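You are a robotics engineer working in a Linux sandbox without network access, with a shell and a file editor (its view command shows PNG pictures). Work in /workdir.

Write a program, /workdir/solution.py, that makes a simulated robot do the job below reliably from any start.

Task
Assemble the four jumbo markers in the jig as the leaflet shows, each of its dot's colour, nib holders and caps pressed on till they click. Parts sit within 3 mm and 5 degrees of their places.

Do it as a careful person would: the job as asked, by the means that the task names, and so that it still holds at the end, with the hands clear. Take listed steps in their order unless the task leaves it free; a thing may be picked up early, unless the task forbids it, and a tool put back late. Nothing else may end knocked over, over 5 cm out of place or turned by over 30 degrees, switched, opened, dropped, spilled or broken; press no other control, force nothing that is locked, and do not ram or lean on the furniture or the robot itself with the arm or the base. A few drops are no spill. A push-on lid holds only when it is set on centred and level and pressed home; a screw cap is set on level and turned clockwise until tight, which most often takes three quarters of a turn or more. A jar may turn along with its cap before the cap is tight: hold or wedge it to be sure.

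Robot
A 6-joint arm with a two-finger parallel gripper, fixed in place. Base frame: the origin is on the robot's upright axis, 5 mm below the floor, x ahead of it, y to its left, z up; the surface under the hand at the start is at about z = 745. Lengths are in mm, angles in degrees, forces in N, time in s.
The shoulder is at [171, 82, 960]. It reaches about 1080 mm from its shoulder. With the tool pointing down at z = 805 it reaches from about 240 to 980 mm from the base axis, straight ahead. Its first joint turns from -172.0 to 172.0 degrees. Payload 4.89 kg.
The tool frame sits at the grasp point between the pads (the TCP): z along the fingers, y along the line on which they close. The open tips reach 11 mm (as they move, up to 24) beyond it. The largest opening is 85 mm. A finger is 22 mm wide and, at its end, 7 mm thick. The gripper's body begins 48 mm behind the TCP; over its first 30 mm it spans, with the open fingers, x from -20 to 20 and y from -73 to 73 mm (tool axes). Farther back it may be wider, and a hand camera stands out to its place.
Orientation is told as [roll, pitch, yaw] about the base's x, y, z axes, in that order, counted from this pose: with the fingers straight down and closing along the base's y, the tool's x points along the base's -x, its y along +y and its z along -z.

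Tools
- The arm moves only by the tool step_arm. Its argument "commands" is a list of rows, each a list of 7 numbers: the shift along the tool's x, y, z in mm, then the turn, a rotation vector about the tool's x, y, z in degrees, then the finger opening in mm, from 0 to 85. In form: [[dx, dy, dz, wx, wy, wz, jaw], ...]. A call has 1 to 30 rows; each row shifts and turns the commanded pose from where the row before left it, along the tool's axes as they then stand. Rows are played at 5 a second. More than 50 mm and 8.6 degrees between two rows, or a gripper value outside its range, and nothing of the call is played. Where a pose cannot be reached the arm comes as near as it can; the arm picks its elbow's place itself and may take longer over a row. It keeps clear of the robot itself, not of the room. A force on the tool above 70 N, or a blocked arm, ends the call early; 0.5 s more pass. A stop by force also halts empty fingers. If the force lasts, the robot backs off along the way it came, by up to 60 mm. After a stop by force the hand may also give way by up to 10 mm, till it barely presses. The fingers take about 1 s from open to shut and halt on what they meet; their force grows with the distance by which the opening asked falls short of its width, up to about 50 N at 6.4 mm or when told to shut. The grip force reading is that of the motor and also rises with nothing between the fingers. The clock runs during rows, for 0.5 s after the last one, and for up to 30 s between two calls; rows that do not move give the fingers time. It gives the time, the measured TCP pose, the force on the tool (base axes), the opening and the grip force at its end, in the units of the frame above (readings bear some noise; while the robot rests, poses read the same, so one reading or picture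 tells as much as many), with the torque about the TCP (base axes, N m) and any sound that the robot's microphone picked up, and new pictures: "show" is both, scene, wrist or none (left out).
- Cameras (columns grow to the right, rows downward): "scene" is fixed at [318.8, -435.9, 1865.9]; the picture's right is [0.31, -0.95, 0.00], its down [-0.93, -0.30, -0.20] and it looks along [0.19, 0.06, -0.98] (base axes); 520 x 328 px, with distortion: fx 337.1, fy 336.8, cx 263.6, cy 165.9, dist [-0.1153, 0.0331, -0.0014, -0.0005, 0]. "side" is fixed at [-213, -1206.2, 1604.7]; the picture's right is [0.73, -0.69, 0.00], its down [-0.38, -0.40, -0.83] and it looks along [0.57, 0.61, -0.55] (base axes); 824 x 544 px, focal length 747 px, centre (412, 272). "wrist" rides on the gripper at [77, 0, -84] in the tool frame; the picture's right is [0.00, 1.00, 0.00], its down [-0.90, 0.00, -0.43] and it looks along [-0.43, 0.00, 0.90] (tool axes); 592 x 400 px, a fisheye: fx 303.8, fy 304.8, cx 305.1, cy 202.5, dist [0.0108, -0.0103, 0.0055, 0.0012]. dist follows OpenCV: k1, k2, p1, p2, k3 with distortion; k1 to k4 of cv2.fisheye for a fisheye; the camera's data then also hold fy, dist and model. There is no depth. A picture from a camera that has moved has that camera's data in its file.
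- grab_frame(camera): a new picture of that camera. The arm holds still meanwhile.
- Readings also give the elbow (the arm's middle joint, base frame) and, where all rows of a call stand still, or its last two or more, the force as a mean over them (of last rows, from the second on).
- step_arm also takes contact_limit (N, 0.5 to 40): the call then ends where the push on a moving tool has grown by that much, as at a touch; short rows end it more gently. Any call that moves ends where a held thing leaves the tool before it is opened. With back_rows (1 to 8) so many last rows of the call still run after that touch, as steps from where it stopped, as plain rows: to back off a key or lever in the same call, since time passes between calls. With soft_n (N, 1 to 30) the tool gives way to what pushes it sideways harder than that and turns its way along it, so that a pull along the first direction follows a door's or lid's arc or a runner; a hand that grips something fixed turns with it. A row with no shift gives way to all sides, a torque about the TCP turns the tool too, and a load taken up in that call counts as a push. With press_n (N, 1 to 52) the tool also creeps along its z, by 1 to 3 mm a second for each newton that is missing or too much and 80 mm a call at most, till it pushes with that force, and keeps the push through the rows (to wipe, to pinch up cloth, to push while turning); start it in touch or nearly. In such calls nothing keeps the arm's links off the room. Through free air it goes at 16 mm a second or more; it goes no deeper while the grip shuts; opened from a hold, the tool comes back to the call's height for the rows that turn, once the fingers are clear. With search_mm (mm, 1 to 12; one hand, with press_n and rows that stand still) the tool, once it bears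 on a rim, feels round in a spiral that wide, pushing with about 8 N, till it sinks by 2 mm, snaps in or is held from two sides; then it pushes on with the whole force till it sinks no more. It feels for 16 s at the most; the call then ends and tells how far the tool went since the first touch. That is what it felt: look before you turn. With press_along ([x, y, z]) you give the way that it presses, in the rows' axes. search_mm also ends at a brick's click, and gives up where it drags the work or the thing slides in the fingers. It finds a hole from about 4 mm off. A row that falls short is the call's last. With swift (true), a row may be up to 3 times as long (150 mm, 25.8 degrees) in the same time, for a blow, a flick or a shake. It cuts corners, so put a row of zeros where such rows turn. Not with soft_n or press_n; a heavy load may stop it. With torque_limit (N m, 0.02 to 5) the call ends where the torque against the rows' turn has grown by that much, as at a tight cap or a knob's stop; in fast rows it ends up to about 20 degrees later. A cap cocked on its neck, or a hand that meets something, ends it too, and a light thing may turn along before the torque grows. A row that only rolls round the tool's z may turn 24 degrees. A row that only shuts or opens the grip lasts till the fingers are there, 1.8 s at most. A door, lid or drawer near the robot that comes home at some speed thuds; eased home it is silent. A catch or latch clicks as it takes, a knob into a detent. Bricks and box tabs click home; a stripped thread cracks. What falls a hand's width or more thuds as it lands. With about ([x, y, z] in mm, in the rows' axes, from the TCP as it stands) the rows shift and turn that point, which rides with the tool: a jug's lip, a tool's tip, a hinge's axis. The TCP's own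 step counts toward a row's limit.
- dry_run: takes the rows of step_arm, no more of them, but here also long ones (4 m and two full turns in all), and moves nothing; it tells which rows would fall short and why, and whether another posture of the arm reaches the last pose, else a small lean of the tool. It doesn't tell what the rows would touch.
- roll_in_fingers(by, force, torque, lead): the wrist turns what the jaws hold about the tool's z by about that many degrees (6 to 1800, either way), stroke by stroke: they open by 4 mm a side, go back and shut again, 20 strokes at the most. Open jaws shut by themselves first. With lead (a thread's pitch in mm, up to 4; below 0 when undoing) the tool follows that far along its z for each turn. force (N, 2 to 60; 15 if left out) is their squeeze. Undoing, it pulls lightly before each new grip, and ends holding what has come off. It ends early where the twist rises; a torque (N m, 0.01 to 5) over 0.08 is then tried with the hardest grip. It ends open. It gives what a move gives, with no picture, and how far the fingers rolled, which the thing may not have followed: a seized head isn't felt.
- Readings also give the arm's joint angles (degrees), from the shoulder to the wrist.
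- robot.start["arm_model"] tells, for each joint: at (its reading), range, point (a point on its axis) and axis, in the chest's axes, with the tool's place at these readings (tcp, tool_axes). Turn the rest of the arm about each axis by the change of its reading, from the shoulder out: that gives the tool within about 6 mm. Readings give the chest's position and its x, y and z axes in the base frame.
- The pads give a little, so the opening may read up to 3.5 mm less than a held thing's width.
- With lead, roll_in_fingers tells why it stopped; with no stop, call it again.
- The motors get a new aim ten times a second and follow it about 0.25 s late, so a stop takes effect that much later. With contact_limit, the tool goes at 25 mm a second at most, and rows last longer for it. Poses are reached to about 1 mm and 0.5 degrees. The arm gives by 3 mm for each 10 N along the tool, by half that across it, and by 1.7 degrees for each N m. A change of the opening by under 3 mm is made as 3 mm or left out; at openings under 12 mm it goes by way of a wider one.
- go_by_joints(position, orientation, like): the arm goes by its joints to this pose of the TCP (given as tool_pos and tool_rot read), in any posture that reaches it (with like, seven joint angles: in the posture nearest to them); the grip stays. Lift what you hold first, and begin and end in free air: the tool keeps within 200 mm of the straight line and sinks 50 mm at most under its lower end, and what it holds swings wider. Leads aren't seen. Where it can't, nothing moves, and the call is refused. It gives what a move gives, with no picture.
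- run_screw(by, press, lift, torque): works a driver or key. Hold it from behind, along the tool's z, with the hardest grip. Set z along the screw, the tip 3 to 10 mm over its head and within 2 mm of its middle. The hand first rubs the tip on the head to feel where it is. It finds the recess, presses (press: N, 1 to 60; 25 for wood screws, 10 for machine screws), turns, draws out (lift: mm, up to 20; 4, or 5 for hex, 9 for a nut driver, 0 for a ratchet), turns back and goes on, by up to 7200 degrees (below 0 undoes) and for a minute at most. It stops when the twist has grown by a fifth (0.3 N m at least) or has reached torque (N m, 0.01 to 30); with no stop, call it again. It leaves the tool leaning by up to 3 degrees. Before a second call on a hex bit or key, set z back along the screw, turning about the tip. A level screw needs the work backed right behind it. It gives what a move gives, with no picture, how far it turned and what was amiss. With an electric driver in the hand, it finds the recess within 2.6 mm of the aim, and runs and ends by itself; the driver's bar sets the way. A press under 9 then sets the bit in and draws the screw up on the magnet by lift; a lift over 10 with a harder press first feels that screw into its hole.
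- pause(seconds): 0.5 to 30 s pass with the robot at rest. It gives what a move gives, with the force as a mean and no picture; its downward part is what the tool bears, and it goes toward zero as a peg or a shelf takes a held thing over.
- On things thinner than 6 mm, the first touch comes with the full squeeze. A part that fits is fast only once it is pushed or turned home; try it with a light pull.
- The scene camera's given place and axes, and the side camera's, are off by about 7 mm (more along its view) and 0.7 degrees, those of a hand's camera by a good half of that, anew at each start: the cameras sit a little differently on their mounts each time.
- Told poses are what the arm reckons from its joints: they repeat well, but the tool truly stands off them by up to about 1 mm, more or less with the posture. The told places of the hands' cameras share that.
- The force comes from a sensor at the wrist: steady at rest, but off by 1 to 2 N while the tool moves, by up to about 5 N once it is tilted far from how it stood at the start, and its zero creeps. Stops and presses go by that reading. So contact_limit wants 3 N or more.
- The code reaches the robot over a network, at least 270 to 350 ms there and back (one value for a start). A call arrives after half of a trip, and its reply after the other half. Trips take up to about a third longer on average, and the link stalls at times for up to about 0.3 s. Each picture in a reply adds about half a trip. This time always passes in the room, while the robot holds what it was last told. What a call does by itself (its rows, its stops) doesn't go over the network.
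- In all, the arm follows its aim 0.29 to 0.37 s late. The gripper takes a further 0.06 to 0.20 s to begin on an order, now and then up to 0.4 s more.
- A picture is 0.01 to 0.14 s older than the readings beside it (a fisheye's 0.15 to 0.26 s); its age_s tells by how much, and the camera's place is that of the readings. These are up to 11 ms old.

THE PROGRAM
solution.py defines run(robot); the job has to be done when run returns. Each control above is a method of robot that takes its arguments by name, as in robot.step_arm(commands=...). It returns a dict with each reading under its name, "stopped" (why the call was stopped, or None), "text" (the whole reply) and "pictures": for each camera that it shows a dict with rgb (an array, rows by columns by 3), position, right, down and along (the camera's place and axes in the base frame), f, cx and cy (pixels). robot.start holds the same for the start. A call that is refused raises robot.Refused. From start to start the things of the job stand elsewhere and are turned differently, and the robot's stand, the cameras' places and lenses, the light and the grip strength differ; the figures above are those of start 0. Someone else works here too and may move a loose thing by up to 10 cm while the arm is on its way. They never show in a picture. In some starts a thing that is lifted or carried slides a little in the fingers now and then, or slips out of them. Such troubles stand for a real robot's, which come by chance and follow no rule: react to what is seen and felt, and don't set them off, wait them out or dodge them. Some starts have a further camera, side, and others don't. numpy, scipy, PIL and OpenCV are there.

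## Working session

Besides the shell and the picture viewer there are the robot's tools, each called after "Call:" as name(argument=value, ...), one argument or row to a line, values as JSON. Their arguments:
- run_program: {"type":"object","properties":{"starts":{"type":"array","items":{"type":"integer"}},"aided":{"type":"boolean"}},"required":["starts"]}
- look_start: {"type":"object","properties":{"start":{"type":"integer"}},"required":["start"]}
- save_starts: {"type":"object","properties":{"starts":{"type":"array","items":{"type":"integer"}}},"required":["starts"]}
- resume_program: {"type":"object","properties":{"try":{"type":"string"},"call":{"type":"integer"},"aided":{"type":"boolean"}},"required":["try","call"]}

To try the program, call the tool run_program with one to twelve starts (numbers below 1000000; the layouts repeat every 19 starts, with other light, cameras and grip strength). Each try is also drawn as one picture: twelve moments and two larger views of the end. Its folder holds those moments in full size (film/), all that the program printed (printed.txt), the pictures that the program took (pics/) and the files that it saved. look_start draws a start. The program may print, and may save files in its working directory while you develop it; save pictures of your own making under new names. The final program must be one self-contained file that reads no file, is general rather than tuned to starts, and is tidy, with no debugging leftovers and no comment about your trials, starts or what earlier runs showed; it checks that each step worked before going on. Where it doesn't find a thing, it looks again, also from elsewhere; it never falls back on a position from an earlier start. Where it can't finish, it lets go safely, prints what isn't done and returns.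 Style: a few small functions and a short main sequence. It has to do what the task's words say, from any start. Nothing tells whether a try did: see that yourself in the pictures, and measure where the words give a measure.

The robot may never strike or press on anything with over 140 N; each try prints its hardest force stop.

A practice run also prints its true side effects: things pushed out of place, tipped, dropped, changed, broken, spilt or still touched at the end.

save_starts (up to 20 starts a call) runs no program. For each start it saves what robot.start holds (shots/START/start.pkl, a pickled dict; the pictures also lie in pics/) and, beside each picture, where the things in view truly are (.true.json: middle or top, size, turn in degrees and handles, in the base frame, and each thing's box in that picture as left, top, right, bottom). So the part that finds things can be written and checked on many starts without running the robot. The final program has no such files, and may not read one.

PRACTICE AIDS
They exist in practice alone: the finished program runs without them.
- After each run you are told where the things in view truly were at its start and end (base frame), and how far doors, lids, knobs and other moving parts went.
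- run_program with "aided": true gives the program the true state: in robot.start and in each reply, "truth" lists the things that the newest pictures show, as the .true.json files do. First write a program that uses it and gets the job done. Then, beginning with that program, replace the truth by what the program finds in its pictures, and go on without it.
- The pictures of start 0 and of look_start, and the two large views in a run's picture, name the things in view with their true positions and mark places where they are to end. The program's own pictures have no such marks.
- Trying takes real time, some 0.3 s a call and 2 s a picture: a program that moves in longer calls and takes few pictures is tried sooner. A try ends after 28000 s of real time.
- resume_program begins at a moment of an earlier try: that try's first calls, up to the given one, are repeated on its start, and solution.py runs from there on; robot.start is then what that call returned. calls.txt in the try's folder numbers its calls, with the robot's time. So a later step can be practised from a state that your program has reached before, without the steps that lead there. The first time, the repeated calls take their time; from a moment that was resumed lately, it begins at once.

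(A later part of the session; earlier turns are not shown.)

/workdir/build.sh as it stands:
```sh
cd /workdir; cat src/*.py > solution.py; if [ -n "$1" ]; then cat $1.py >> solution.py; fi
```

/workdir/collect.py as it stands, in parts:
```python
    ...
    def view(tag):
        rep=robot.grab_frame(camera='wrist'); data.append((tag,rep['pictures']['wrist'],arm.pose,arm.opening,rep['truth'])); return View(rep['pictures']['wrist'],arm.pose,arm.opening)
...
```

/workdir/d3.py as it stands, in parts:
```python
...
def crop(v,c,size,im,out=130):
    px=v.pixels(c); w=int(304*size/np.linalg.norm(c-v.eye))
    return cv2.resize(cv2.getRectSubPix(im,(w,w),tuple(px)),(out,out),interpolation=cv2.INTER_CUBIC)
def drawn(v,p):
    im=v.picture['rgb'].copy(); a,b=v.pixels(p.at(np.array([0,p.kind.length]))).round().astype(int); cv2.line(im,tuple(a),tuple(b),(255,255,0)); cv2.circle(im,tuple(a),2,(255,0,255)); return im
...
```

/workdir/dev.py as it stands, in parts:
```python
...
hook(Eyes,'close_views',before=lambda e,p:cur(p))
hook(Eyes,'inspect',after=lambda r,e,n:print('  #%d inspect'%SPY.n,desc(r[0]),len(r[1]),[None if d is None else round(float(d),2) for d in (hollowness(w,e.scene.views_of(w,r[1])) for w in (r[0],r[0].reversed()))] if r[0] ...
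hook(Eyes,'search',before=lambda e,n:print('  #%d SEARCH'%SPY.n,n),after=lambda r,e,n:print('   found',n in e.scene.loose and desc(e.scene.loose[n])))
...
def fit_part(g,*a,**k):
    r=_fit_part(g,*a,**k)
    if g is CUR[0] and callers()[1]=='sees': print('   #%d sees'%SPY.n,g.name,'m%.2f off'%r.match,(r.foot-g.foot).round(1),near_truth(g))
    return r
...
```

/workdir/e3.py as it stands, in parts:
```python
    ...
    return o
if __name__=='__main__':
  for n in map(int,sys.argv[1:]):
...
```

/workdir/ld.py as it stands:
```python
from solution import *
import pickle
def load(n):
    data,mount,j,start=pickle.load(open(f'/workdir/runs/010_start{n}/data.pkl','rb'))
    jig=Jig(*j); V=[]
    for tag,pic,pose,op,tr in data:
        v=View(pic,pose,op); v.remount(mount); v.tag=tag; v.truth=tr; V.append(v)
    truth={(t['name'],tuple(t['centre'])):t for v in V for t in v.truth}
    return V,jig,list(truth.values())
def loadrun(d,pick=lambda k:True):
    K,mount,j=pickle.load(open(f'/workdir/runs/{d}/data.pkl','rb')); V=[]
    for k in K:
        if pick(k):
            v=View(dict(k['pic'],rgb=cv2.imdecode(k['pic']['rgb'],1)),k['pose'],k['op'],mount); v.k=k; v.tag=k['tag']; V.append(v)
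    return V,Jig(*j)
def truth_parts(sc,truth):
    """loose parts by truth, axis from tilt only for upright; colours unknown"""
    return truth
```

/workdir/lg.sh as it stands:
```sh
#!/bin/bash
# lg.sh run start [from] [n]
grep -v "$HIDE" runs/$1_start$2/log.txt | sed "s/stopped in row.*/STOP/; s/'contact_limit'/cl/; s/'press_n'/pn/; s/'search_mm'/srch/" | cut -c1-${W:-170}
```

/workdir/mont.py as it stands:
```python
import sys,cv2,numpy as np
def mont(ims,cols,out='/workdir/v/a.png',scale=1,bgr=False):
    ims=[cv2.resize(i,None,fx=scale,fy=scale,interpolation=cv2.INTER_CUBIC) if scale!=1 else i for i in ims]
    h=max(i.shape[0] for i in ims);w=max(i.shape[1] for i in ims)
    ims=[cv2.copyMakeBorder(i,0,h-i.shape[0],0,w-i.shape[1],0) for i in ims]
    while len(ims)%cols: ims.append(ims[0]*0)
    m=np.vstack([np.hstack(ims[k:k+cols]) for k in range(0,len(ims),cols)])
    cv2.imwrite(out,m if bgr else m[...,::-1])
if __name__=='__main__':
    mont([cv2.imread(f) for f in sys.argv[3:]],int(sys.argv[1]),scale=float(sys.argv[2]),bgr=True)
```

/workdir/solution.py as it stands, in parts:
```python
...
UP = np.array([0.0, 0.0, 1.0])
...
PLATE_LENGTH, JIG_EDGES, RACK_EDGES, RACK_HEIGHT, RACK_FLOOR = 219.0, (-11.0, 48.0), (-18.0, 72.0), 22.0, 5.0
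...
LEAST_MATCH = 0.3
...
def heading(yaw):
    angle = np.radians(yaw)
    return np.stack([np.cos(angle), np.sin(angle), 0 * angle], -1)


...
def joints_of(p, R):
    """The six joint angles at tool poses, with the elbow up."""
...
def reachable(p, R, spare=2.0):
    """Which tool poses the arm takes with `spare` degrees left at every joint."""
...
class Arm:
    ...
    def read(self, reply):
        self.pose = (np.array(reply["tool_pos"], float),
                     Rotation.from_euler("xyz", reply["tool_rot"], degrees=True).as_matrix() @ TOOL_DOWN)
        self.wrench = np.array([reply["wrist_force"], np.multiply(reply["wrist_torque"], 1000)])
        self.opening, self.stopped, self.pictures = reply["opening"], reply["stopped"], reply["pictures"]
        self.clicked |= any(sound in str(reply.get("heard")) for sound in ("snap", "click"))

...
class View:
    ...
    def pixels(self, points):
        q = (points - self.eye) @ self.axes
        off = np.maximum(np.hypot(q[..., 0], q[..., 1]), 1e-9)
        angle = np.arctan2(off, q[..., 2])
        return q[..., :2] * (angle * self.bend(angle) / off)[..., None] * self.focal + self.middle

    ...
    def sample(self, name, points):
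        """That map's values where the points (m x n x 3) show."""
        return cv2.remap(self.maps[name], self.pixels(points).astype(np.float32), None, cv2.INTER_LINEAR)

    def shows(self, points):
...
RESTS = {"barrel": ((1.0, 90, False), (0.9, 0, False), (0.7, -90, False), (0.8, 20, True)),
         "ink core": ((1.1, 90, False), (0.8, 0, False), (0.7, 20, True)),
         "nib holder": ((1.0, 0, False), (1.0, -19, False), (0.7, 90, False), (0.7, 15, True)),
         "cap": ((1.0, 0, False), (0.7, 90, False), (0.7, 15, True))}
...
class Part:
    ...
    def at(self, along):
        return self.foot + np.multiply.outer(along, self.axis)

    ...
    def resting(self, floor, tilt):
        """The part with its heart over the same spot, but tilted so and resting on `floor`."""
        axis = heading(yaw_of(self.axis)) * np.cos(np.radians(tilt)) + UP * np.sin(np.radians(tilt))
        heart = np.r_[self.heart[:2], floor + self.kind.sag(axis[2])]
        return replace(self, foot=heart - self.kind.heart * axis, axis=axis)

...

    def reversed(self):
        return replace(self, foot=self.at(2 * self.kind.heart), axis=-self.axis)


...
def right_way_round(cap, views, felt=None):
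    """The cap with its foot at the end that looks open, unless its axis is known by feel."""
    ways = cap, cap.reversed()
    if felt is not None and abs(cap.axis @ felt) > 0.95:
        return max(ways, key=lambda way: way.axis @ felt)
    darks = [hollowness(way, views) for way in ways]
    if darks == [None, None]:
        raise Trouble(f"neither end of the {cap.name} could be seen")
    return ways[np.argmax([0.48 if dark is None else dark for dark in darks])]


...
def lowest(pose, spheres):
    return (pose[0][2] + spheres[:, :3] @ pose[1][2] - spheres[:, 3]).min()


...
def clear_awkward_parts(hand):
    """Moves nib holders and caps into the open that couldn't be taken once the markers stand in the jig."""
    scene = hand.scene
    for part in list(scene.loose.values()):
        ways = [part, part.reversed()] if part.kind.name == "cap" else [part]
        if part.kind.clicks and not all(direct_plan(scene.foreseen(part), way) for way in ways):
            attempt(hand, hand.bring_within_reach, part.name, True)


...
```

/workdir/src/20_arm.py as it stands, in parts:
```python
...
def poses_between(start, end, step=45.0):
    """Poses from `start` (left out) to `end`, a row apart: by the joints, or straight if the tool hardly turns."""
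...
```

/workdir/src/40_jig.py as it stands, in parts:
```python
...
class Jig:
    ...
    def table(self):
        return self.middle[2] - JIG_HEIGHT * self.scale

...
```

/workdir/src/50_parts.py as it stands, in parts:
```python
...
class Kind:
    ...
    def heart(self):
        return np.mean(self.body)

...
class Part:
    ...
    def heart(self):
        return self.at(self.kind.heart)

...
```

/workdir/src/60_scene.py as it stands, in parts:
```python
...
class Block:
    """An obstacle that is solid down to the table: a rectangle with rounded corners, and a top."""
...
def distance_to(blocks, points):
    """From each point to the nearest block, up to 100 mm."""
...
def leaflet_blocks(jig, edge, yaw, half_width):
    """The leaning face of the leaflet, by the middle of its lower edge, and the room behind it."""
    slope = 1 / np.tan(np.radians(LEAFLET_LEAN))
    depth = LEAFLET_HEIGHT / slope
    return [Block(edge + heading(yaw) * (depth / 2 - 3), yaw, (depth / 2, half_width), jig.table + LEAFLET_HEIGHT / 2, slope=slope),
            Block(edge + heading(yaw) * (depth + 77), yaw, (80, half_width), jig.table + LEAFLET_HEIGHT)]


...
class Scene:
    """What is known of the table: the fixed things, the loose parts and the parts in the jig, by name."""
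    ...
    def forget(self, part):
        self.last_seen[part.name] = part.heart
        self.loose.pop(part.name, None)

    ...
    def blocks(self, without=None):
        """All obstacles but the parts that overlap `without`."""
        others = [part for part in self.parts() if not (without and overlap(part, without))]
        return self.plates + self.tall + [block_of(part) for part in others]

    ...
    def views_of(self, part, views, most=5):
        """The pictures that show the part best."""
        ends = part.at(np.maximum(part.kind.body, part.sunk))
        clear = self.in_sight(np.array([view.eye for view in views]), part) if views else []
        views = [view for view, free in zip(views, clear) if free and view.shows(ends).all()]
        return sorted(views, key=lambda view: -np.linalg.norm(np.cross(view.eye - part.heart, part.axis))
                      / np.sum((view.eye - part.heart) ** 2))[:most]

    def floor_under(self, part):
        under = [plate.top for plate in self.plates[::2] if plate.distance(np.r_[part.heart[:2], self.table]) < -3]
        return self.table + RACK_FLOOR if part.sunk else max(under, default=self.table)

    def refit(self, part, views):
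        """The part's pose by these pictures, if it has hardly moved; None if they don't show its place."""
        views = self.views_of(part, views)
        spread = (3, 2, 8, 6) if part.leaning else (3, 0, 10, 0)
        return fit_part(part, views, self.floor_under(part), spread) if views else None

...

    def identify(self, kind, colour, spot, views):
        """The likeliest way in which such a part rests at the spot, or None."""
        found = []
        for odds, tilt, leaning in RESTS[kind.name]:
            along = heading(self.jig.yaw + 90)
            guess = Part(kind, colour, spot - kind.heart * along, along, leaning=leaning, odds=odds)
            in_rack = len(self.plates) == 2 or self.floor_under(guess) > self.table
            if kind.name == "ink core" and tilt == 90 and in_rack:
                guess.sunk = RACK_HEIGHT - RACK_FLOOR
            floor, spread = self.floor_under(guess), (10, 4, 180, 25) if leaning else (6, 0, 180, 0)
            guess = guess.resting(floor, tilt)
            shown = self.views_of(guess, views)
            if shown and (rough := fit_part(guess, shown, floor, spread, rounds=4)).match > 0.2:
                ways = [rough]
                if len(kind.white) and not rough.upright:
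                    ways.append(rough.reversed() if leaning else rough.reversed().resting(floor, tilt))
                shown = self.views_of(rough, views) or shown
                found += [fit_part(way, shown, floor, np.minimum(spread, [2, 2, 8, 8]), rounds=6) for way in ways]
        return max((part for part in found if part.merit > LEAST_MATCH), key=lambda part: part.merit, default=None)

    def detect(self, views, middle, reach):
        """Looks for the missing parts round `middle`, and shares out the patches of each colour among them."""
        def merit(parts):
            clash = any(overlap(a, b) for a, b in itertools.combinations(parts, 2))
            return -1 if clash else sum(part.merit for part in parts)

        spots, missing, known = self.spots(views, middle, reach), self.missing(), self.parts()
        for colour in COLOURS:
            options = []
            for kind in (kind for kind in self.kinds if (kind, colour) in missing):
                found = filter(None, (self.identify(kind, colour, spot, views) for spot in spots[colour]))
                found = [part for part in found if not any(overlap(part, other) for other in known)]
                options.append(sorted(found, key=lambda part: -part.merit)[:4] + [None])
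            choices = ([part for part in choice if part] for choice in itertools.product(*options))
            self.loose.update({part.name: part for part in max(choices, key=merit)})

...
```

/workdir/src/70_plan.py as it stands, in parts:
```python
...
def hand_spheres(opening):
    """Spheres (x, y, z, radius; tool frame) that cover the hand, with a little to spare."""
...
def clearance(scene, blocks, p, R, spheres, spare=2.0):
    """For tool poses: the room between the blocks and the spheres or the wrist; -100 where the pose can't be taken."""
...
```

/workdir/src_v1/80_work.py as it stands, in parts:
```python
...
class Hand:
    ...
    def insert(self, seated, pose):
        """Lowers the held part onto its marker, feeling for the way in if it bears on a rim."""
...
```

View /workdir/v/a.png

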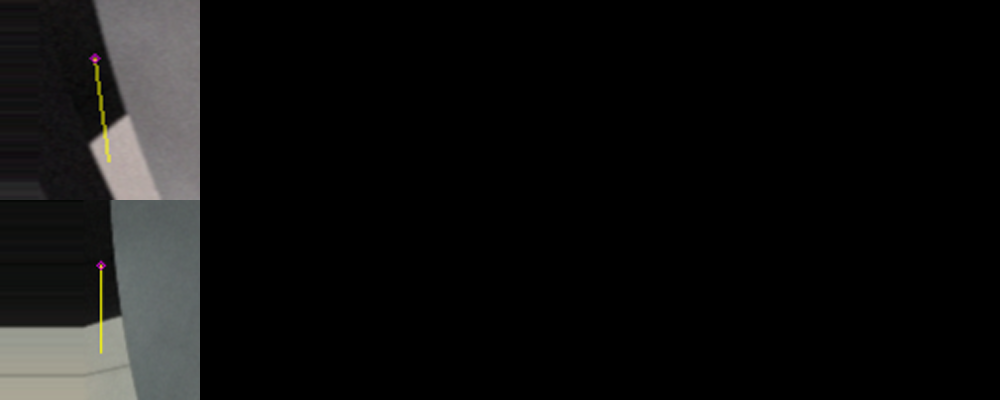

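```bash
cd /workdir && cat > ed.py <<'E'
def sub(f,a,b,cnt=1):
    import glob
    f=glob.glob(f'/workdir/src/{f}*')[0] if len(f)==2 else f
    s=open(f).read(); assert a in s,(f,a); open(f,'w').write(s.replace(a,b,cnt))
E
python3 - <<'E'
from ed import sub
sub('30','''        return cv2.remap(self.maps[name], self.pixels(points).astype(np.float32), None, cv2.INTER_LINEAR)
''','''        pixels = self.pixels(points).astype(np.float32)
        return cv2.remap(self.maps[name], pixels, None, cv2.INTER_LINEAR, borderMode=cv2.BORDER_REPLICATE)
''')
s=open('src/60_scene.py').read()
a=s.index('    def identify('); b=s.index('    def detect(')
s=s[:a]+'''    def guesses(self, kind, colour, spot):
        """Such a part at the spot in each way in which it may rest there, with the height of what it rests on."""
        along, room = heading(self.jig.yaw + 90), distance_to(self.blocks(), spot)
        for odds, tilt, leaning in RESTS[kind.name]:
            guess = Part(kind, colour, spot - kind.heart * along, along, leaning=leaning, odds=odds)
            in_rack = len(self.plates) == 2 or self.floor_under(guess) > self.table
            if kind.name == "ink core" and tilt == 90 and in_rack:
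                guess.sunk = RACK_HEIGHT - RACK_FLOOR
            if not leaning or room < 0.6 * kind.length:
                yield guess.resting(self.floor_under(guess), tilt), self.floor_under(guess)

    def identify(self, kind, colour, spot, views):
        """The likeliest way in which such a part rests at the spot, or None."""
        found = []
        for guess, floor in self.guesses(kind, colour, spot):
            shown, spread = self.views_of(guess, views), (10, 4, 180, 25) if guess.leaning else (6, 0, 180, 0)
            if shown and (rough := fit_part(guess, shown, floor, spread, rounds=4)).match > 0.2:
                shown = self.views_of(rough, views) or shown
                rough.odds *= 1 if len(shown) >= min(len(views), 2) else 0.7
                ways = [rough, rough.swung_round()] if len(kind.white) and not rough.upright else [rough]
                found += [fit_part(way, shown, floor, np.minimum(spread, [2, 2, 8, 8]), rounds=6) for way in ways]
        return max((part for part in found if part.merit > LEAST_MATCH), key=lambda part: part.merit, default=None)

'''+s[b:]
open('src/60_scene.py','w').write(s)
sub('50','''    def reversed(self):
        return replace(self, foot=self.at(2 * self.kind.heart), axis=-self.axis)
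''','''    def along(self, axis):
        return replace(self, foot=self.heart - self.kind.heart * axis, axis=axis)
''')
sub('60','rough.swung_round()','rough.along(rough.axis * [-1, -1, 1])')
sub('60','''                ways = [rough, rough.along(rough.axis * [-1, -1, 1])] if len(kind.white) and not rough.upright else [rough]
''','''                swung = rough.along(rough.axis * [-1, -1, 1])
                ways = [rough, swung] if len(kind.white) and not rough.upright else [rough]
''')
sub('50','cap.reversed()','cap.along(-cap.axis)')
sub('80','part.reversed()','part.along(-part.axis)')
sub('dev.py','r[0].reversed()','r[0].along(-r[0].axis)')
E
./build.sh; export OMP_NUM_THREADS=1 OPENBLAS_NUM_THREADS=1; python3 d1.py $(ls runs/012*/data.pkl | cut -d/ -f2) 2>&1 | cut -c1-400
cat > /tmp/t.py <<'E'
import sys; sys.path.insert(0,'/workdir')
from e3 import *
import solution,traceback
_f=solution.find_way
def f(sc,s,g,sp):
    try: return _f(sc,s,g,sp)
    except Trouble:
        print([x.name for x in traceback.extract_stack()][-4:]); 
        for q in (s,g): print(q[0].round(),joints_of(*q).round(),lowest(q,sp)-sc.table,[bool(reachable(q[0]+h*UP,q[1],0)) for h in (0,20,40,70,100,150)])
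        raise
solution.find_way=f
sys.argv=['',10]; exec(open('/workdir/e3.py').read().split("if __name__=='__main__':")[1].replace('\n  ','\n'))
E
python3 /tmp/t.py
```

```text
012_start15 13s 16 []
012_start2 12s 16 []
012_start6 12s 16 []
012_start7 11s 16 ['black ink core m0.68 e2.8 tilt 0/0', 'blue barrel m0.82 e3.0 tilt 0/0', 'blue ink core m0.99 e4.4 tilt 0/0', 'red ink core m0.93 e2.8 tilt 0/0', 'red nib holder m0.94 e2.9 tilt 90/90', 'green barrel m0.83 e3.3 tilt 0/0', 'green ink core m0.90 e3.3 tilt 0/0']
012_start9 12s 16 ['blue barrel m0.67 e3.6 tilt 0/0']
['close_views', 'look', 'travel', 'f']
[ 732. -301.  865.] [-24.  43.  83. 135. 126.  74.] 107.46898242383702 [True, True, True, True, True, True]
[ 672. -476.  789.] [-61.  80.  20.  43.  46.  50.] 13.753129987337275 [True, True, True, True, False, False]
10 [nR11S90(30)>]| 0(0) 0(0) 0(0) 0(0) | 0(0) 0(0) 0(0) 0(0) | 52(10) 52(10) 66(14) 52(12) | 66(14) 60(13) NOWAY 66(15)  16s rows 1341
```

```bash
cd /workdir && python3 - <<'E'
from ed import sub
sub('60','''        """Forgets the loose parts that the pictures, taken `within` that distance, show to be gone."""
        for part in list(self.loose.values()):
            now = self.refit(part, [view for view in views if np.linalg.norm(view.eye - part.heart) < within])
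            if now and now.match < 0.4 * part.match:
                self.forget(part)
''','''        """Fits the loose parts anew by the pictures taken `within` that distance, and forgets those that are gone."""
        for part in list(self.loose.values()):
            shown = self.views_of(part, [view for view in views if np.linalg.norm(view.eye - part.heart) < within])
            now = self.refit(part, shown)
            if now and now.match < 0.4 * part.match:
                self.forget(part)
            elif len(shown) > 1:
                self.loose[part.name] = now
''')
sub('60','''    def add_rack(self):''','''    def layer(self, height):
        """An obstacle of that height all over the table."""
        return [Block(self.jig.middle, 0, (2000, 2000), self.table + height)]

    def add_rack(self):''')
sub('80','''        scene.tall = wall + [Block(jig.middle, 0, (2000, 2000), scene.table + 100),
                             *leaflet_blocks(jig, jig.middle + 200 * heading(jig.yaw), jig.yaw, 500)]
''','''        scene.tall = wall + scene.layer(100) + leaflet_blocks(jig, jig.middle + 200 * heading(jig.yaw), jig.yaw, 500)
''')
sub('70','''    blocks = scene.blocks() + [Block(scene.jig.middle, 0, (2000, 2000), scene.table + scene.kinds[0].length)]

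    def room(way):
        p, R = map(np.concatenate, zip(*(poses_between(a, b, 25.0) for a, b in zip(way[:1] + way, way))))
        return clearance(scene, blocks, p, R, spheres, spare=0).min()
''','''    blocks = scene.blocks()

    def room(way, over=scene.kinds[0].length):
        p, R = map(np.concatenate, zip(*(poses_between(a, b, 25.0) for a, b in zip(way[:1] + way, way))))
        return clearance(scene, blocks + scene.layer(over), p, R, spheres, spare=0).min()
''')
sub('70','    if room(way) < 0:','    if room(way, over=25) < 2:')
sub('70','''    free = (clearance(scene, scene.blocks(), p, R, hand_spheres(85)) > 18) & reachable(p + 70 * UP, R)
''','''    free = clearance(scene, scene.blocks() + scene.layer(30), p, R, hand_spheres(85)) > 18
    free &= reachable(p + 70 * UP, R)
''')
E
./build.sh; export OMP_NUM_THREADS=1 OPENBLAS_NUM_THREADS=1; (python3 e3.py 0 1 2 3 4 5 6 7 8 9 > /tmp/a.txt 2>&1 &) ; python3 e3.py 10 11 12 13 14 15 16 17 18 > /tmp/b.txt 2>&1; sleep 25; cat /tmp/a.txt /tmp/b.txt | grep -c rows;  cat /tmp/a.txt /tmp/b.txt | grep -o 'NO[A-Z]*\|V[0-9]\|<[^>]*>' | tr '\n' ' '; ./build.sh dev
```

```text
19
<0.3,0.8> <0.4,0.8> <0.4,0.8> <0.4,0.8> <0.3,0.8> <0.5,0.8> <0.4,0.8> <0.2,0.8> <0.5,0.8> 
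```

Call:
run_program(
  starts=[3,4,7,9,15,2],
  aided=true,
)

```text
start 3: the program ran to its end; ended at 1274 s after 484 calls; force stops 0; side effects: none; picture: runs/023_start3/film.png
truly, at the start (base frame, mm): marker barrel middle [744.0, -14.0, 793.0], turned -161.0 degrees; ink core middle [611.0, 208.0, 801.0], turned -86.0 degrees; marker barrel middle [724.0, 54.0, 793.0], turned -22.0 degrees; ink core middle [619.0, 98.0, 801.0], turned -86.0 degrees; marker barrel middle [785.0, -188.0, 793.0], turned 161.0 degrees; ink core middle [607.0, 263.0, 801.0], turned -86.0 degrees; marker barrel middle [686.0, 352.0, 761.0], turned 139.0 degrees; ink core middle [615.0, 153.0, 801.0], turned -86.0 degrees; nib holder middle [453.0, -175.0, 761.0], turned -25.0 degrees; jumbo cap middle [703.0, -300.0, 760.0], turned -5.0 degrees; nib holder middle [764.0, -112.0, 761.0], turned -78.0 degrees; jumbo cap middle [730.0, -191.0, 760.0], turned -156.0 degrees; nib holder middle [582.0, -169.0, 761.0], turned -34.0 degrees; jumbo cap middle [593.0, -430.0, 760.0], turned 130.0 degrees; nib holder middle [486.0, -521.0, 761.0], turned 18.0 degrees; jumbo cap middle [592.0, -364.0, 760.0], turned -42.0 degrees
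truly, at the end (base frame, mm): marker barrel middle [646.0, -50.0, 799.0], turned -157.0 degrees; ink core middle [646.0, -50.0, 806.0], turned -107.0 degrees; marker barrel middle [650.0, -105.0, 799.0], turned -60.0 degrees; ink core middle [651.0, -106.0, 806.0], turned -109.0 degrees; marker barrel middle [655.0, -160.0, 799.0], turned 157.0 degrees; ink core middle [654.0, -160.0, 806.0], turned -112.0 degrees; marker barrel middle [659.0, -215.0, 799.0], turned 14.0 degrees; ink core middle [659.0, -216.0, 806.0], turned -123.0 degrees; nib holder middle [646.0, -50.0, 860.0], turned 180.0 degrees; jumbo cap middle [646.0, -50.0, 877.0], turned -179.0 degrees; nib holder middle [650.0, -105.0, 860.0], turned -179.0 degrees; jumbo cap middle [650.0, -105.0, 877.0], turned 155.0 degrees; nib holder middle [655.0, -160.0, 860.0], turned 157.0 degrees; jumbo cap middle [655.0, -160.0, 877.0], turned -178.0 degrees; nib holder middle [659.0, -215.0, 860.0], turned 169.0 degrees; jumbo cap middle [659.0, -215.0, 877.0], turned 169.0 degrees

start 4: the program ran to its end; ended at 1571 s after 587 calls; force stops 0; side effects: none; picture: runs/023_start4/film.png
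truly, at the start (base frame, mm): marker barrel middle [747.0, -43.0, 776.0], turned 126.0 degrees; ink core middle [578.0, 10.0, 784.0], turned -94.0 degrees; marker barrel middle [518.0, -145.0, 776.0], turned -19.0 degrees; ink core middle [571.0, -94.0, 784.0], turned -94.0 degrees; marker barrel middle [635.0, 148.0, 746.0], turned 170.0 degrees; ink core middle [581.0, 62.0, 784.0], turned -94.0 degrees; marker barrel middle [486.0, -366.0, 776.0], turned -48.0 degrees; ink core middle [574.0, -42.0, 784.0], turned -94.0 degrees; nib holder middle [591.0, -527.0, 746.0], turned 93.0 degrees; jumbo cap middle [415.0, -390.0, 745.0], turned 143.0 degrees; nib holder middle [701.0, -363.0, 746.0], turned -122.0 degrees; jumbo cap middle [654.0, -427.0, 745.0], turned 41.0 degrees; nib holder middle [642.0, -499.0, 746.0], turned 82.0 degrees; jumbo cap middle [511.0, -629.0, 745.0], turned 86.0 degrees; nib holder middle [631.0, -325.0, 746.0], turned -175.0 degrees; jumbo cap middle [508.0, -530.0, 745.0], turned 68.0 degrees
truly, at the end (base frame, mm): marker barrel middle [574.0, -253.0, 781.0], turned 117.0 degrees; ink core middle [574.0, -253.0, 788.0], turned -125.0 degrees; marker barrel middle [570.0, -305.0, 781.0], turned -36.0 degrees; ink core middle [571.0, -305.0, 788.0], turned -105.0 degrees; marker barrel middle [567.0, -357.0, 781.0], turned -98.0 degrees; ink core middle [599.0, -174.0, 741.0], turned 118.0 degrees; marker barrel middle [563.0, -409.0, 781.0], turned -47.0 degrees; ink core middle [564.0, -409.0, 788.0], turned -141.0 degrees; nib holder middle [574.0, -253.0, 839.0], turned 161.0 degrees; jumbo cap middle [574.0, -253.0, 855.0], turned 162.0 degrees; nib holder middle [570.0, -305.0, 839.0], turned 161.0 degrees; jumbo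 cap middle [570.0, -305.0, 855.0], turned 155.0 degrees; nib holder middle [642.0, -499.0, 746.0], turned 82.0 degrees; jumbo cap middle [511.0, -629.0, 745.0], turned 86.0 degrees; nib holder middle [563.0, -409.0, 839.0], turned 135.0 degrees; jumbo cap middle [563.0, -409.0, 855.0], turned 140.0 degrees

start 7: the program ran to its end; ended at 1088 s after 460 calls; force stops 0; side effects: none; picture: runs/023_start7/film.png
truly, at the start (base frame, mm): marker barrel middle [746.0, -85.0, 784.0], turned -127.0 degrees; ink core middle [645.0, 157.0, 792.0], turned -92.0 degrees; marker barrel middle [884.0, 134.0, 784.0], turned 65.0 degrees; ink core middle [642.0, 48.0, 792.0], turned -92.0 degrees; marker barrel middle [516.0, -60.0, 784.0], turned 86.0 degrees; ink core middle [647.0, 211.0, 792.0], turned -92.0 degrees; marker barrel middle [766.0, 242.0, 784.0], turned 117.0 degrees; ink core middle [643.0, 102.0, 792.0], turned -92.0 degrees; nib holder middle [684.0, -458.0, 753.0], turned 18.0 degrees; jumbo cap middle [572.0, -292.0, 753.0], turned -115.0 degrees; nib holder middle [691.0, -146.0, 753.0], turned 110.0 degrees; jumbo cap middle [739.0, -384.0, 753.0], turned -120.0 degrees; nib holder middle [783.0, -277.0, 753.0], turned -170.0 degrees; jumbo cap middle [555.0, -491.0, 753.0], turned -120.0 degrees; nib holder middle [728.0, -594.0, 753.0], turned 61.0 degrees; jumbo cap middle [720.0, -241.0, 753.0], turned -13.0 degrees
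truly, at the end (base frame, mm): marker barrel middle [651.0, -104.0, 790.0], turned -167.0 degrees; ink core middle [651.0, -104.0, 797.0], turned -112.0 degrees; marker barrel middle [649.0, -159.0, 790.0], turned 43.0 degrees; ink core middle [650.0, -159.0, 797.0], turned -101.0 degrees; marker barrel middle [647.0, -213.0, 790.0], turned 46.0 degrees; ink core middle [647.0, -213.0, 797.0], turned -132.0 degrees; marker barrel middle [646.0, -267.0, 790.0], turned 75.0 degrees; ink core middle [645.0, -267.0, 797.0], turned -122.0 degrees; nib holder middle [651.0, -105.0, 850.0], turned 169.0 degrees; jumbo cap middle [651.0, -105.0, 866.0], turned 170.0 degrees; nib holder middle [649.0, -159.0, 850.0], turned -114.0 degrees; jumbo cap middle [649.0, -159.0, 866.0], turned 170.0 degrees; nib holder middle [647.0, -213.0, 850.0], turned 160.0 degrees; jumbo cap middle [647.0, -213.0, 866.0], turned 170.0 degrees; nib holder middle [646.0, -267.0, 850.0], turned 159.0 degrees; jumbo cap middle [646.0, -267.0, 866.0], turned 156.0 degrees

start 9: the program ran to its end; ended at 1171 s after 455 calls; force stops 0; side effects: none; picture: runs/023_start9/film.png
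truly, at the start (base frame, mm): marker barrel middle [582.0, -210.0, 792.0], turned 156.0 degrees; ink core middle [579.0, -323.0, 801.0], turned -129.0 degrees; marker barrel middle [480.0, -380.0, 792.0], turned 179.0 degrees; ink core middle [511.0, -407.0, 801.0], turned -129.0 degrees; marker barrel middle [732.0, -428.0, 792.0], turned 170.0 degrees; ink core middle [613.0, -281.0, 801.0], turned -129.0 degrees; marker barrel middle [468.0, -609.0, 792.0], turned -174.0 degrees; ink core middle [545.0, -365.0, 801.0], turned -129.0 degrees; nib holder middle [215.0, -769.0, 762.0], turned -169.0 degrees; jumbo cap middle [279.0, -630.0, 761.0], turned 68.0 degrees; nib holder middle [316.0, -567.0, 762.0], turned -161.0 degrees; jumbo cap middle [203.0, -987.0, 761.0], turned 9.0 degrees; nib holder middle [278.0, -479.0, 762.0], turned 140.0 degrees; jumbo cap middle [339.0, -750.0, 761.0], turned -33.0 degrees; nib holder middle [258.0, -910.0, 762.0], turned 33.0 degrees; jumbo cap middle [142.0, -704.0, 761.0], turned -46.0 degrees
truly, at the end (base frame, mm): marker barrel middle [426.0, -535.0, 798.0], turned 127.0 degrees; ink core middle [426.0, -535.0, 805.0], turned -153.0 degrees; marker barrel middle [392.0, -578.0, 798.0], turned 129.0 degrees; ink core middle [393.0, -578.0, 805.0], turned -150.0 degrees; marker barrel middle [358.0, -620.0, 798.0], turned 139.0 degrees; ink core middle [358.0, -620.0, 805.0], turned -164.0 degrees; marker barrel middle [325.0, -662.0, 798.0], turned 142.0 degrees; ink core middle [324.0, -662.0, 805.0], turned -167.0 degrees; nib holder middle [426.0, -535.0, 858.0], turned 130.0 degrees; jumbo cap middle [426.0, -535.0, 874.0], turned 116.0 degrees; nib holder middle [392.0, -578.0, 858.0], turned 50.0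 degrees; jumbo cap middle [392.0, -578.0, 874.0], turned 161.0 degrees; nib holder middle [358.0, -620.0, 858.0], turned 131.0 degrees; jumbo cap middle [358.0, -619.0, 874.0], turned 130.0 degrees; nib holder middle [325.0, -662.0, 858.0], turned 156.0 degrees; jumbo cap middle [325.0, -661.0, 874.0], turned 130.0 degrees

start 15: the program ran to its end; ended at 1244 s after 504 calls; force stops 0; side effects: none; picture: runs/023_start15/film.png
truly, at the start (base frame, mm): marker barrel middle [502.0, -148.0, 792.0], turned 35.0 degrees; ink core middle [569.0, 77.0, 800.0], turned -88.0 degrees; marker barrel middle [604.0, -111.0, 779.0], turned 60.0 degrees; ink core middle [572.0, -29.0, 800.0], turned -88.0 degrees; marker barrel middle [682.0, -190.0, 792.0], turned 73.0 degrees; ink core middle [567.0, 130.0, 800.0], turned -88.0 degrees; marker barrel middle [604.0, 192.0, 792.0], turned 107.0 degrees; ink core middle [570.0, 24.0, 800.0], turned -88.0 degrees; nib holder middle [438.0, -376.0, 762.0], turned 152.0 degrees; jumbo cap middle [676.0, -401.0, 761.0], turned 63.0 degrees; nib holder middle [617.0, -612.0, 762.0], turned 175.0 degrees; jumbo cap middle [761.0, -477.0, 761.0], turned 165.0 degrees; nib holder middle [616.0, -704.0, 762.0], turned 83.0 degrees; jumbo cap middle [737.0, -364.0, 761.0], turned -163.0 degrees; nib holder middle [530.0, -279.0, 762.0], turned 132.0 degrees; jumbo cap middle [486.0, -460.0, 761.0], turned 132.0 degrees
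truly, at the end (base frame, mm): marker barrel middle [591.0, -184.0, 798.0], turned -15.0 degrees; ink core middle [591.0, -184.0, 805.0], turned -114.0 degrees; marker barrel middle [592.0, -238.0, 798.0], turned 165.0 degrees; ink core middle [592.0, -238.0, 805.0], turned -109.0 degrees; marker barrel middle [594.0, -291.0, 798.0], turned 53.0 degrees; ink core middle [594.0, -291.0, 805.0], turned -137.0 degrees; marker barrel middle [595.0, -344.0, 798.0], turned 62.0 degrees; ink core middle [596.0, -344.0, 805.0], turned -112.0 degrees; nib holder middle [591.0, -184.0, 857.0], turned 159.0 degrees; jumbo cap middle [591.0, -184.0, 873.0], turned 160.0 degrees; nib holder middle [592.0, -238.0, 857.0], turned -33.0 degrees; jumbo cap middle [592.0, -238.0, 873.0], turned 169.0 degrees; nib holder middle [594.0, -291.0, 857.0], turned 169.0 degrees; jumbo cap middle [594.0, -291.0, 873.0], turned 170.0 degrees; nib holder middle [530.0, -279.0, 762.0], turned 132.0 degrees; jumbo cap middle [486.0, -460.0, 761.0], turned 132.0 degrees

start 2: the program ran to its end; ended at 1148 s after 481 calls; force stops 0; side effects: none; picture: runs/023_start2/film.png
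truly, at the start (base frame, mm): marker barrel middle [724.0, 143.0, 784.0], turned -47.0 degrees; ink core middle [653.0, 380.0, 792.0], turned -95.0 degrees; marker barrel middle [590.0, 462.0, 784.0], turned 84.0 degrees; ink core middle [645.0, 272.0, 792.0], turned -95.0 degrees; marker barrel middle [478.0, 61.0, 784.0], turned 164.0 degrees; ink core middle [658.0, 434.0, 792.0], turned -95.0 degrees; marker barrel middle [802.0, 460.0, 784.0], turned 35.0 degrees; ink core middle [649.0, 326.0, 792.0], turned -95.0 degrees; nib holder middle [773.0, -325.0, 753.0], turned 151.0 degrees; jumbo cap middle [764.0, -451.0, 753.0], turned 26.0 degrees; nib holder middle [653.0, -218.0, 753.0], turned -35.0 degrees; jumbo cap middle [478.0, -177.0, 753.0], turned 178.0 degrees; nib holder middle [710.0, 68.0, 753.0], turned 170.0 degrees; jumbo cap middle [468.0, -312.0, 753.0], turned 149.0 degrees; nib holder middle [630.0, -127.0, 753.0], turned 25.0 degrees; jumbo cap middle [553.0, 31.0, 753.0], turned 149.0 degrees
truly, at the end (base frame, mm): marker barrel middle [647.0, 119.0, 790.0], turned -48.0 degrees; ink core middle [647.0, 120.0, 797.0], turned -118.0 degrees; marker barrel middle [642.0, 65.0, 790.0], turned 84.0 degrees; ink core middle [643.0, 65.0, 797.0], turned -104.0 degrees; marker barrel middle [637.0, 11.0, 790.0], turned -166.0 degrees; ink core middle [637.0, 11.0, 797.0], turned -127.0 degrees; marker barrel middle [633.0, -43.0, 790.0], turned 4.0 degrees; ink core middle [633.0, -42.0, 797.0], turned -132.0 degrees; nib holder middle [647.0, 119.0, 850.0], turned 176.0 degrees; jumbo cap middle [647.0, 119.0, 867.0], turned -171.0 degrees; nib holder middle [642.0, 65.0, 850.0], turned 180.0 degrees; jumbo cap middle [642.0, 65.0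, 867.0], turned -170.0 degrees; nib holder middle [638.0, 11.0, 850.0], turned -67.0 degrees; jumbo cap middle [638.0, 11.0, 867.0], turned 180.0 degrees; nib holder middle [633.0, -43.0, 850.0], turned 178.0 degrees; jumbo cap middle [633.0, -43.0, 867.0], turned -180.0 degrees
```

```bash
cd /workdir
cat > tb.sh <<'E'
#!/bin/bash
for d in runs/$1_start*; do echo "== ${d#*_} $(grep -c PUSH $d/log.txt) push, $(grep -c ' lay ' $d/log.txt) lay, $(grep -c ' roll ' $d/log.txt) roll, $(grep -c "'press_n': 14" $d/log.txt) seton, $(grep -c search_mm $d/log.txt) srch, $(tail -1 $d/log.txt)"; grep -E "^the |^a |^there|^neither|FORGET|SEARCH|Error|missing \[\(" $d/log.txt | grep -v "is finished" | sed 's/stopped in row [0-9]* of [0-9]*//; s/^ *//' | cut -c1-90 | uniq -c | sed 's/^ *1 //; s/^ *//' | tr '\n' ';'; echo; done
E
chmod +x tb.sh; ./tb.sh 023
```

```text
== start15 6 push, 0 lay, 0 roll, 16 seton, 3 srch, END calls 504 pics 112 clock 1243.7 real 803 cpu 64
the green nib holder lies where it can't be gripped;the blue barrel isn't where it was;the green nib holder lies where it can't be gripped;the blue nib holder isn't where it was;the black nib holder can't be found;the green nib holder lies where it can't be gripped;#289 SEARCH blue nib holder;FORGET black cap;#386 SEARCH black cap;4 the green nib holder lies where it can't be gripped;the green marker is NOT finished;
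== start2 6 push, 2 lay, 2 roll, 13 seton, 0 srch, END calls 481 pics 101 clock 1147.7 real 725 cpu 61

== start3 8 push, 4 lay, 0 roll, 8 seton, 0 srch, END calls 484 pics 106 clock 1273.4 real 798 cpu 64
FORGET black cap;#363 SEARCH black cap;
== start4 4 push, 5 lay, 8 roll, 10 seton, 11 srch, END calls 587 pics 121 clock 1570.6 real 988 cpu 62
a move was cut short (stopped in row 12: the held thing left the tool; the commanded pose ;#173 SEARCH red ink core;4 the red ink core doesn't go in;the red marker is NOT finished;
== start7 6 push, 2 lay, 1 roll, 14 seton, 1 srch, END calls 460 pics 93 clock 1087.9 real 707 cpu 61

== start9 8 push, 2 lay, 1 roll, 10 seton, 1 srch, END calls 455 pics 95 clock 1171.1 real 744 cpu 61
```

```bash
cd /workdir && HIDE=XXX W=150 ./lg.sh 023 4 | awk '/FIT red ink core/{c++} c>=1' | grep -v "hover" | awk '/FIT red ink core/{k++; p=1} /FIT (blue|green|black)/{p=0} p && k<=3' | head -75
```

```text
#160 t419 FIT red ink core
  #164 inspect red ink core m0.91 at [579.7  61.4 783.7] ax [-0.  0.  1.] err [1.3 0.6 0.3] tilt 0 dyaw 122 2 
  #164 take red ink core slant 0 w 14.0 open 28.0 cost 0
    #168 t439 1 {cl: 8} pos [579.5, 61.5, 838.8] F [-0.2, -0.9, -0.3] op 27.9   
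   held 14.0
    #171 t446 17 {} pos [594.3, -276.6, 985.7] F [0.3, -0.6, -1.0] op 0.0 STOP
a move was cut short (STOP
  #171 RECOVER 0.0
#195 t504 FIT red ink core
  #199 inspect red ink core m0.98 at [ 582.1 -168.6  740.6] ax [-0.76 -0.65  0.  ] err [ 0.9 -0.4  0.4] tilt 90 dyaw 90 2 
  #199 roll red ink core [ 22. -26.   0.]
    #202 t524 1 {cl: 4} pos [577.3, -162.7, 771.8] F [0.0, -0.8, 1.5] op 0.0 STOP
    #203 t526 4 {pn: 5} pos [577.5, -163.0, 771.7] F [-0.7, -0.3, 5.1] op 0.0   
    #204 t530 12 {pn: 5} pos [599.0, -188.7, 768.6] F [0.2, -0.9, 0.0] op 0.0   
  #214 inspect red ink core m0.95 at [ 584.3 -170.4  740.6] ax [-0.79 -0.61  0.  ] err [ 0.7 -0.6  0.4] tilt 90 dyaw 89 2 
  #214 roll red ink core [ 21. -27.   0.]
    #217 t564 1 {cl: 4} pos [579.4, -164.6, 772.0] F [0.7, -0.7, 0.3] op 0.0 STOP
    #218 t566 4 {pn: 5} pos [580.2, -164.4, 771.6] F [-0.7, -0.2, 5.2] op 0.0   
    #219 t570 12 {pn: 5} pos [600.4, -190.7, 768.2] F [-0.5, -0.4, -0.6] op 0.0   
  #230 inspect red ink core m0.96 at [ 586.2 -172.7  740.6] ax [-0.81 -0.59  0.  ] err [ 0.8 -0.3  0.4] tilt 90 dyaw 89 2 
  #230 roll red ink core [ 20. -28.   0.]
    #233 t606 1 {cl: 4} pos [581.0, -166.9, 771.7] F [0.4, -0.9, -0.2] op 0.0 STOP
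    #234 t607 4 {pn: 5} pos [581.7, -167.0, 771.8] F [-1.3, -0.8, 4.7] op 0.0   
    #235 t611 12 {pn: 5} pos [601.0, -193.9, 766.8] F [0.0, -1.2, -0.3] op 0.0   
  #246 inspect red ink core m0.96 at [ 587.  -174.1  740.6] ax [-0.83 -0.55  0.  ] err [1.  0.1 0.4] tilt 90 dyaw 89 2 
  #246 roll red ink core [ 19. -28.   0.]
    #250 t647 1 {cl: 4} pos [582.6, -167.7, 771.8] F [0.1, -0.7, 0.6] op 0.0 STOP
    #251 t649 4 {pn: 5} pos [582.7, -167.9, 771.8] F [-1.6, -0.2, 4.9] op 0.0   
    #252 t652 12 {pn: 5} pos [600.9, -196.0, 766.8] F [-0.6, -1.1, -0.3] op 0.0   
  #263 inspect red ink core m0.98 at [ 587.7 -175.5  740.6] ax [-0.85 -0.52  0.  ] err [ 1.3 -0.5  0.4] tilt 90 dyaw 90 2 
  #263 roll red ink core [ 18. -29.   0.]
    #266 t685 1 {cl: 4} pos [583.7, -168.9, 771.8] F [-0.2, -0.3, -0.7] op 0.0 STOP
    #267 t687 4 {pn: 5} pos [583.8, -169.0, 771.7] F [-1.3, 0.3, 4.4] op 0.0   
    #268 t690 12 {pn: 5} pos [601.1, -197.6, 766.8] F [-0.2, -1.2, -0.3] op 0.0   
  #279 inspect red ink core m0.98 at [ 588.9 -177.2  740.6] ax [0.88 0.48 0.  ] err [1.1 0.2 0.4] tilt 90 dyaw -91 2 
  #279 take red ink core slant 66 w 14.0 open 28.0 cost 16
    #283 t727 1 {cl: 8} pos [624.3, -157.9, 761.6] F [0.4, -1.0, 0.7] op 28.3   
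   held 14.4
  #286 insert red ink core [ 545.9 -349.7  828.9]
    #287 t738 1 {cl: 7} pos [545.4, -349.7, 908.4] F [0.2, -2.4, -1.7] op 14.4 STOP
    #288 t739 1 {cl: 7} pos [545.3, -349.5, 908.4] F [0.7, -2.6, -1.8] op 14.4 STOP
    #289 t757 5 {pn: 10, srch: 5} pos [541.1, -346.2, 907.4] F [0.2, -4.9, 5.5] op 14.0   [-4.6, 3.1, -0.7]
    #290 t758 1 {cl: 7} pos [541.5, -345.9, 907.1] F [0.8, -2.5, -2.9] op 14.0 STOP
    #291 t776 5 {pn: 10, srch: 5} pos [537.2, -342.1, 906.3] F [0.1, -5.5, 5.9] op 14.0   [-4.4, 2.9, -0.8]
    #292 t777 1 {cl: 7} pos [538.3, -341.7, 906.4] F [1.1, -2.2, -1.4] op 14.0 STOP
the red ink core doesn't go in
  #292 RECOVER 14.0
  #294 lay red ink core [ 589. -177.  741.]
    #296 t788 1 {cl: 5} pos [624.0, -156.2, 763.1] F [0.4, -1.1, 2.9] op 14.0   
#298 t791 FIT red ink core
  #303 inspect red ink core m0.98 at [ 591.  -175.6  740.6] ax [-0.87 -0.49  0.  ]  2 
  #303 roll red ink core [ 17. -30.   0.]
    #306 t811 1 {cl: 4} pos [587.3, -169.6, 771.6] F [-0.6, -1.0, 0.7] op 0.0 STOP
    #307 t813 4 {pn: 5} pos [587.2, -169.3, 771.6] F [1.3, -1.4, 4.7] op 0.0   
    #308 t816 12 {pn: 5} pos [603.9, -198.0, 766.6] F [-0.5, -0.8, -0.9] op 0.0   
  #319 inspect red ink core m0.97 at [ 592.2 -177.1  740.6] ax [0.89 0.45 0.  ]  2 
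  #319 take red ink core slant 66 w 14.0 open 28.0 cost 14
    #323 t850 1 {cl: 8} pos [628.1, -159.9, 762.2] F [-0.1, -0.6, 1.0] op 27.9   
   held 14.4
  #326 insert red ink core [ 545.9 -349.7  828.9]
    #327 t862 1 {cl: 7} pos [545.8, -350.1, 908.1] F [0.9, -2.8, -2.0] op 14.4 STOP
    #328 t863 1 {cl: 7} pos [545.6, -349.9, 908.1] F [0.9, -2.0, -2.2] op 14.4 STOP
    #329 t880 5 {pn: 10, srch: 5} pos [540.7, -347.3, 907.4] F [1.1, -5.4, 5.9] op 14.0   [-5.0, 2.8, -0.9]
    #330 t882 1 {cl: 7} pos [541.3, -346.5, 907.3] F [0.8, -2.7, -1.6] op 14.0 STOP
    #331 t899 5 {pn: 10, srch: 5} pos [535.7, -344.5, 906.3] F [0.7, -4.8, 3.7] op 14.0   [-4.9, 2.2, -0.9]
    #332 t901 1 {cl: 7} pos [536.1, -344.4, 906.3] F [-0.2, -2.7, -1.9] op 14.0 STOP
the red ink core doesn't go in
  #332 RECOVER 14.0
  #334 lay red ink core [ 592. -177.  741.]
    #336 t912 1 {cl: 5} pos [629.1, -158.4, 762.7] F [0.4, -0.1, 3.3] op 14.0   
```

```bash
cd /workdir && HIDE=XXX W=150 ./lg.sh 023 15 | grep -B4 -A1 "isn't where\|can't be found\|FORGET" | head -50; grep "inspect green nib" runs/023_start15/log.txt | head -3
```

```text
#99 t262 FIT blue barrel
  #103 inspect blue barrel m0.69 at [ 604.  -113.7  778.4] ax [ 0.   -0.91  0.41] err [0.  2.7 0.6] tilt 64 dyaw 150 2 
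  #103 take blue barrel slant 52 w 24.5 open 38.5 cost 1
   hover 1 m0.90 moved 5.9 err [-0.2 -2.  -3.1] tilt 64 dyaw 153
the blue barrel isn't where it was
  #105 RECOVER 38.5
--
#253 t652 FIT blue nib holder
  #257 inspect blue nib holder m0.86 at [ 617.3 -611.4  761.2] ax [-1.    0.09  0.  ] err [-0.3 -0.6  0.8] tilt 90 dyaw 0 2 
  #257 take blue nib holder slant 66 w 23.7 open 37.7 cost 5
   hover 1 m0.02 moved 13.4 err [59.7 39.3 -1.2] tilt 110 dyaw -82
the blue nib holder isn't where it was
  #259 RECOVER 37.5
#261 t674 FIT black nib holder
the black nib holder can't be found
  #277 RECOVER 85.2
--
    #344 t877 8 {pn: 36} pos [592.9, -237.7, 876.5] F [-2.4, 2.1, 37.1] op 20.5  snap 
    #345 t879 5 {pn: 2} pos [592.5, -237.4, 877.5] F [0.8, -0.4, 2.4] op 17.5   
   pushed True
#347 t882 FIT black nib holder
   FORGET black cap
  #351 inspect black nib holder m0.60 at [ 439.  -375.5  761.2] ax [-0.89  0.46  0.  ] err [-1.  -0.5  0.8] tilt 90 dyaw -1 2 
  #47 inspect green nib holder m0.81 at [ 531.5 -279.5  761.2] ax [-0.67  0.75  0.  ] err [-1.5  0.5  0.8] tilt 90 dyaw 0 2 
  #132 inspect green nib holder m0.86 at [ 531.4 -279.6  761.2] ax [-0.67  0.75  0.  ] err [-1.4  0.6  0.8] tilt 90 dyaw 0 2 
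  #283 inspect green nib holder m0.65 at [ 530.9 -279.7  761.2] ax [-0.67  0.74  0.  ] err [-0.9  0.7  0.8] tilt 90 dyaw -0 2 
```

```bash
cd /workdir && cat >> ld.py <<'E'
def part_of(sc,d):
    return Part([k for k in sc.kinds if k.name==d[0]][0],d[1],d[2],d[3],sunk=d[4])
E
cat > d4.py <<'E'
from d3 import *
d,a,b=sys.argv[1],int(sys.argv[2]),int(sys.argv[3])
V,jig=loadrun(d,lambda k:a<=k['n']<=b and k['tag']=='close_views'); sc=Scene(jig); ims=[]
for W in zip(V[::2],V[1::2]):
    e=part_of(sc,W[0].k['cur']); p=sc.identify(e.kind,e.colour,e.heart,list(W))
    t=min(W[0].k['truth'],key=lambda t:np.linalg.norm(t['centre']-e.heart))
    print(W[0].k['n'],e.heart.round(1),e.axis.round(2),'->',p and (p.heart.round(1),p.axis.round(2),round(float(p.match),2),p.odds,len(sc.views_of(p,list(W)))),t['centre'],t['yaw'],t['tilt'])
    for v in W: ims+=[crop(v,e.heart,110,drawn(v,p or e),200),crop(v,e.heart,110,(np.dstack([v.maps[e.colour],v.maps['white'],v.maps['white']]).clip(0,1)*255).astype(np.uint8),200)]
mont(ims[:8],4)
E
export OMP_NUM_THREADS=1 OPENBLAS_NUM_THREADS=1; ./build.sh; python3 d4.py 023_start15 262 277
```

```text
263 [ 451.6 -382.   761.2] [-0.89  0.46  0.  ] -> (array([ 452.6, -378.6,  761.2]), array([0.46, 0.89, 0.  ]), 0.37, 1.0, 2) [438.0, -376.0, 762.0] 152.0 90
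267 [ 452.5 -378.8  761.2] [-0.45 -0.89  0.  ] -> (array([ 451.2, -382.2,  761.2]), array([-0.88,  0.47,  0.  ]), 0.65, 1.0, 2) [438.0, -376.0, 762.0] 152.0 90
271 [ 451.1 -382.2  761.2] [-0.88  0.47  0.  ] -> (array([ 451.2, -382. ,  761.2]), array([-0.89,  0.46,  0.  ]), 0.62, 1.0, 2) [438.0, -376.0, 762.0] 152.0 90
275 [ 452.3 -378.9  761.2] [0.45 0.89 0.  ] -> (array([ 451.2, -382.1,  761.2]), array([-0.88,  0.47,  0.  ]), 0.63, 1.0, 2) [438.0, -376.0, 762.0] 152.0 90
```

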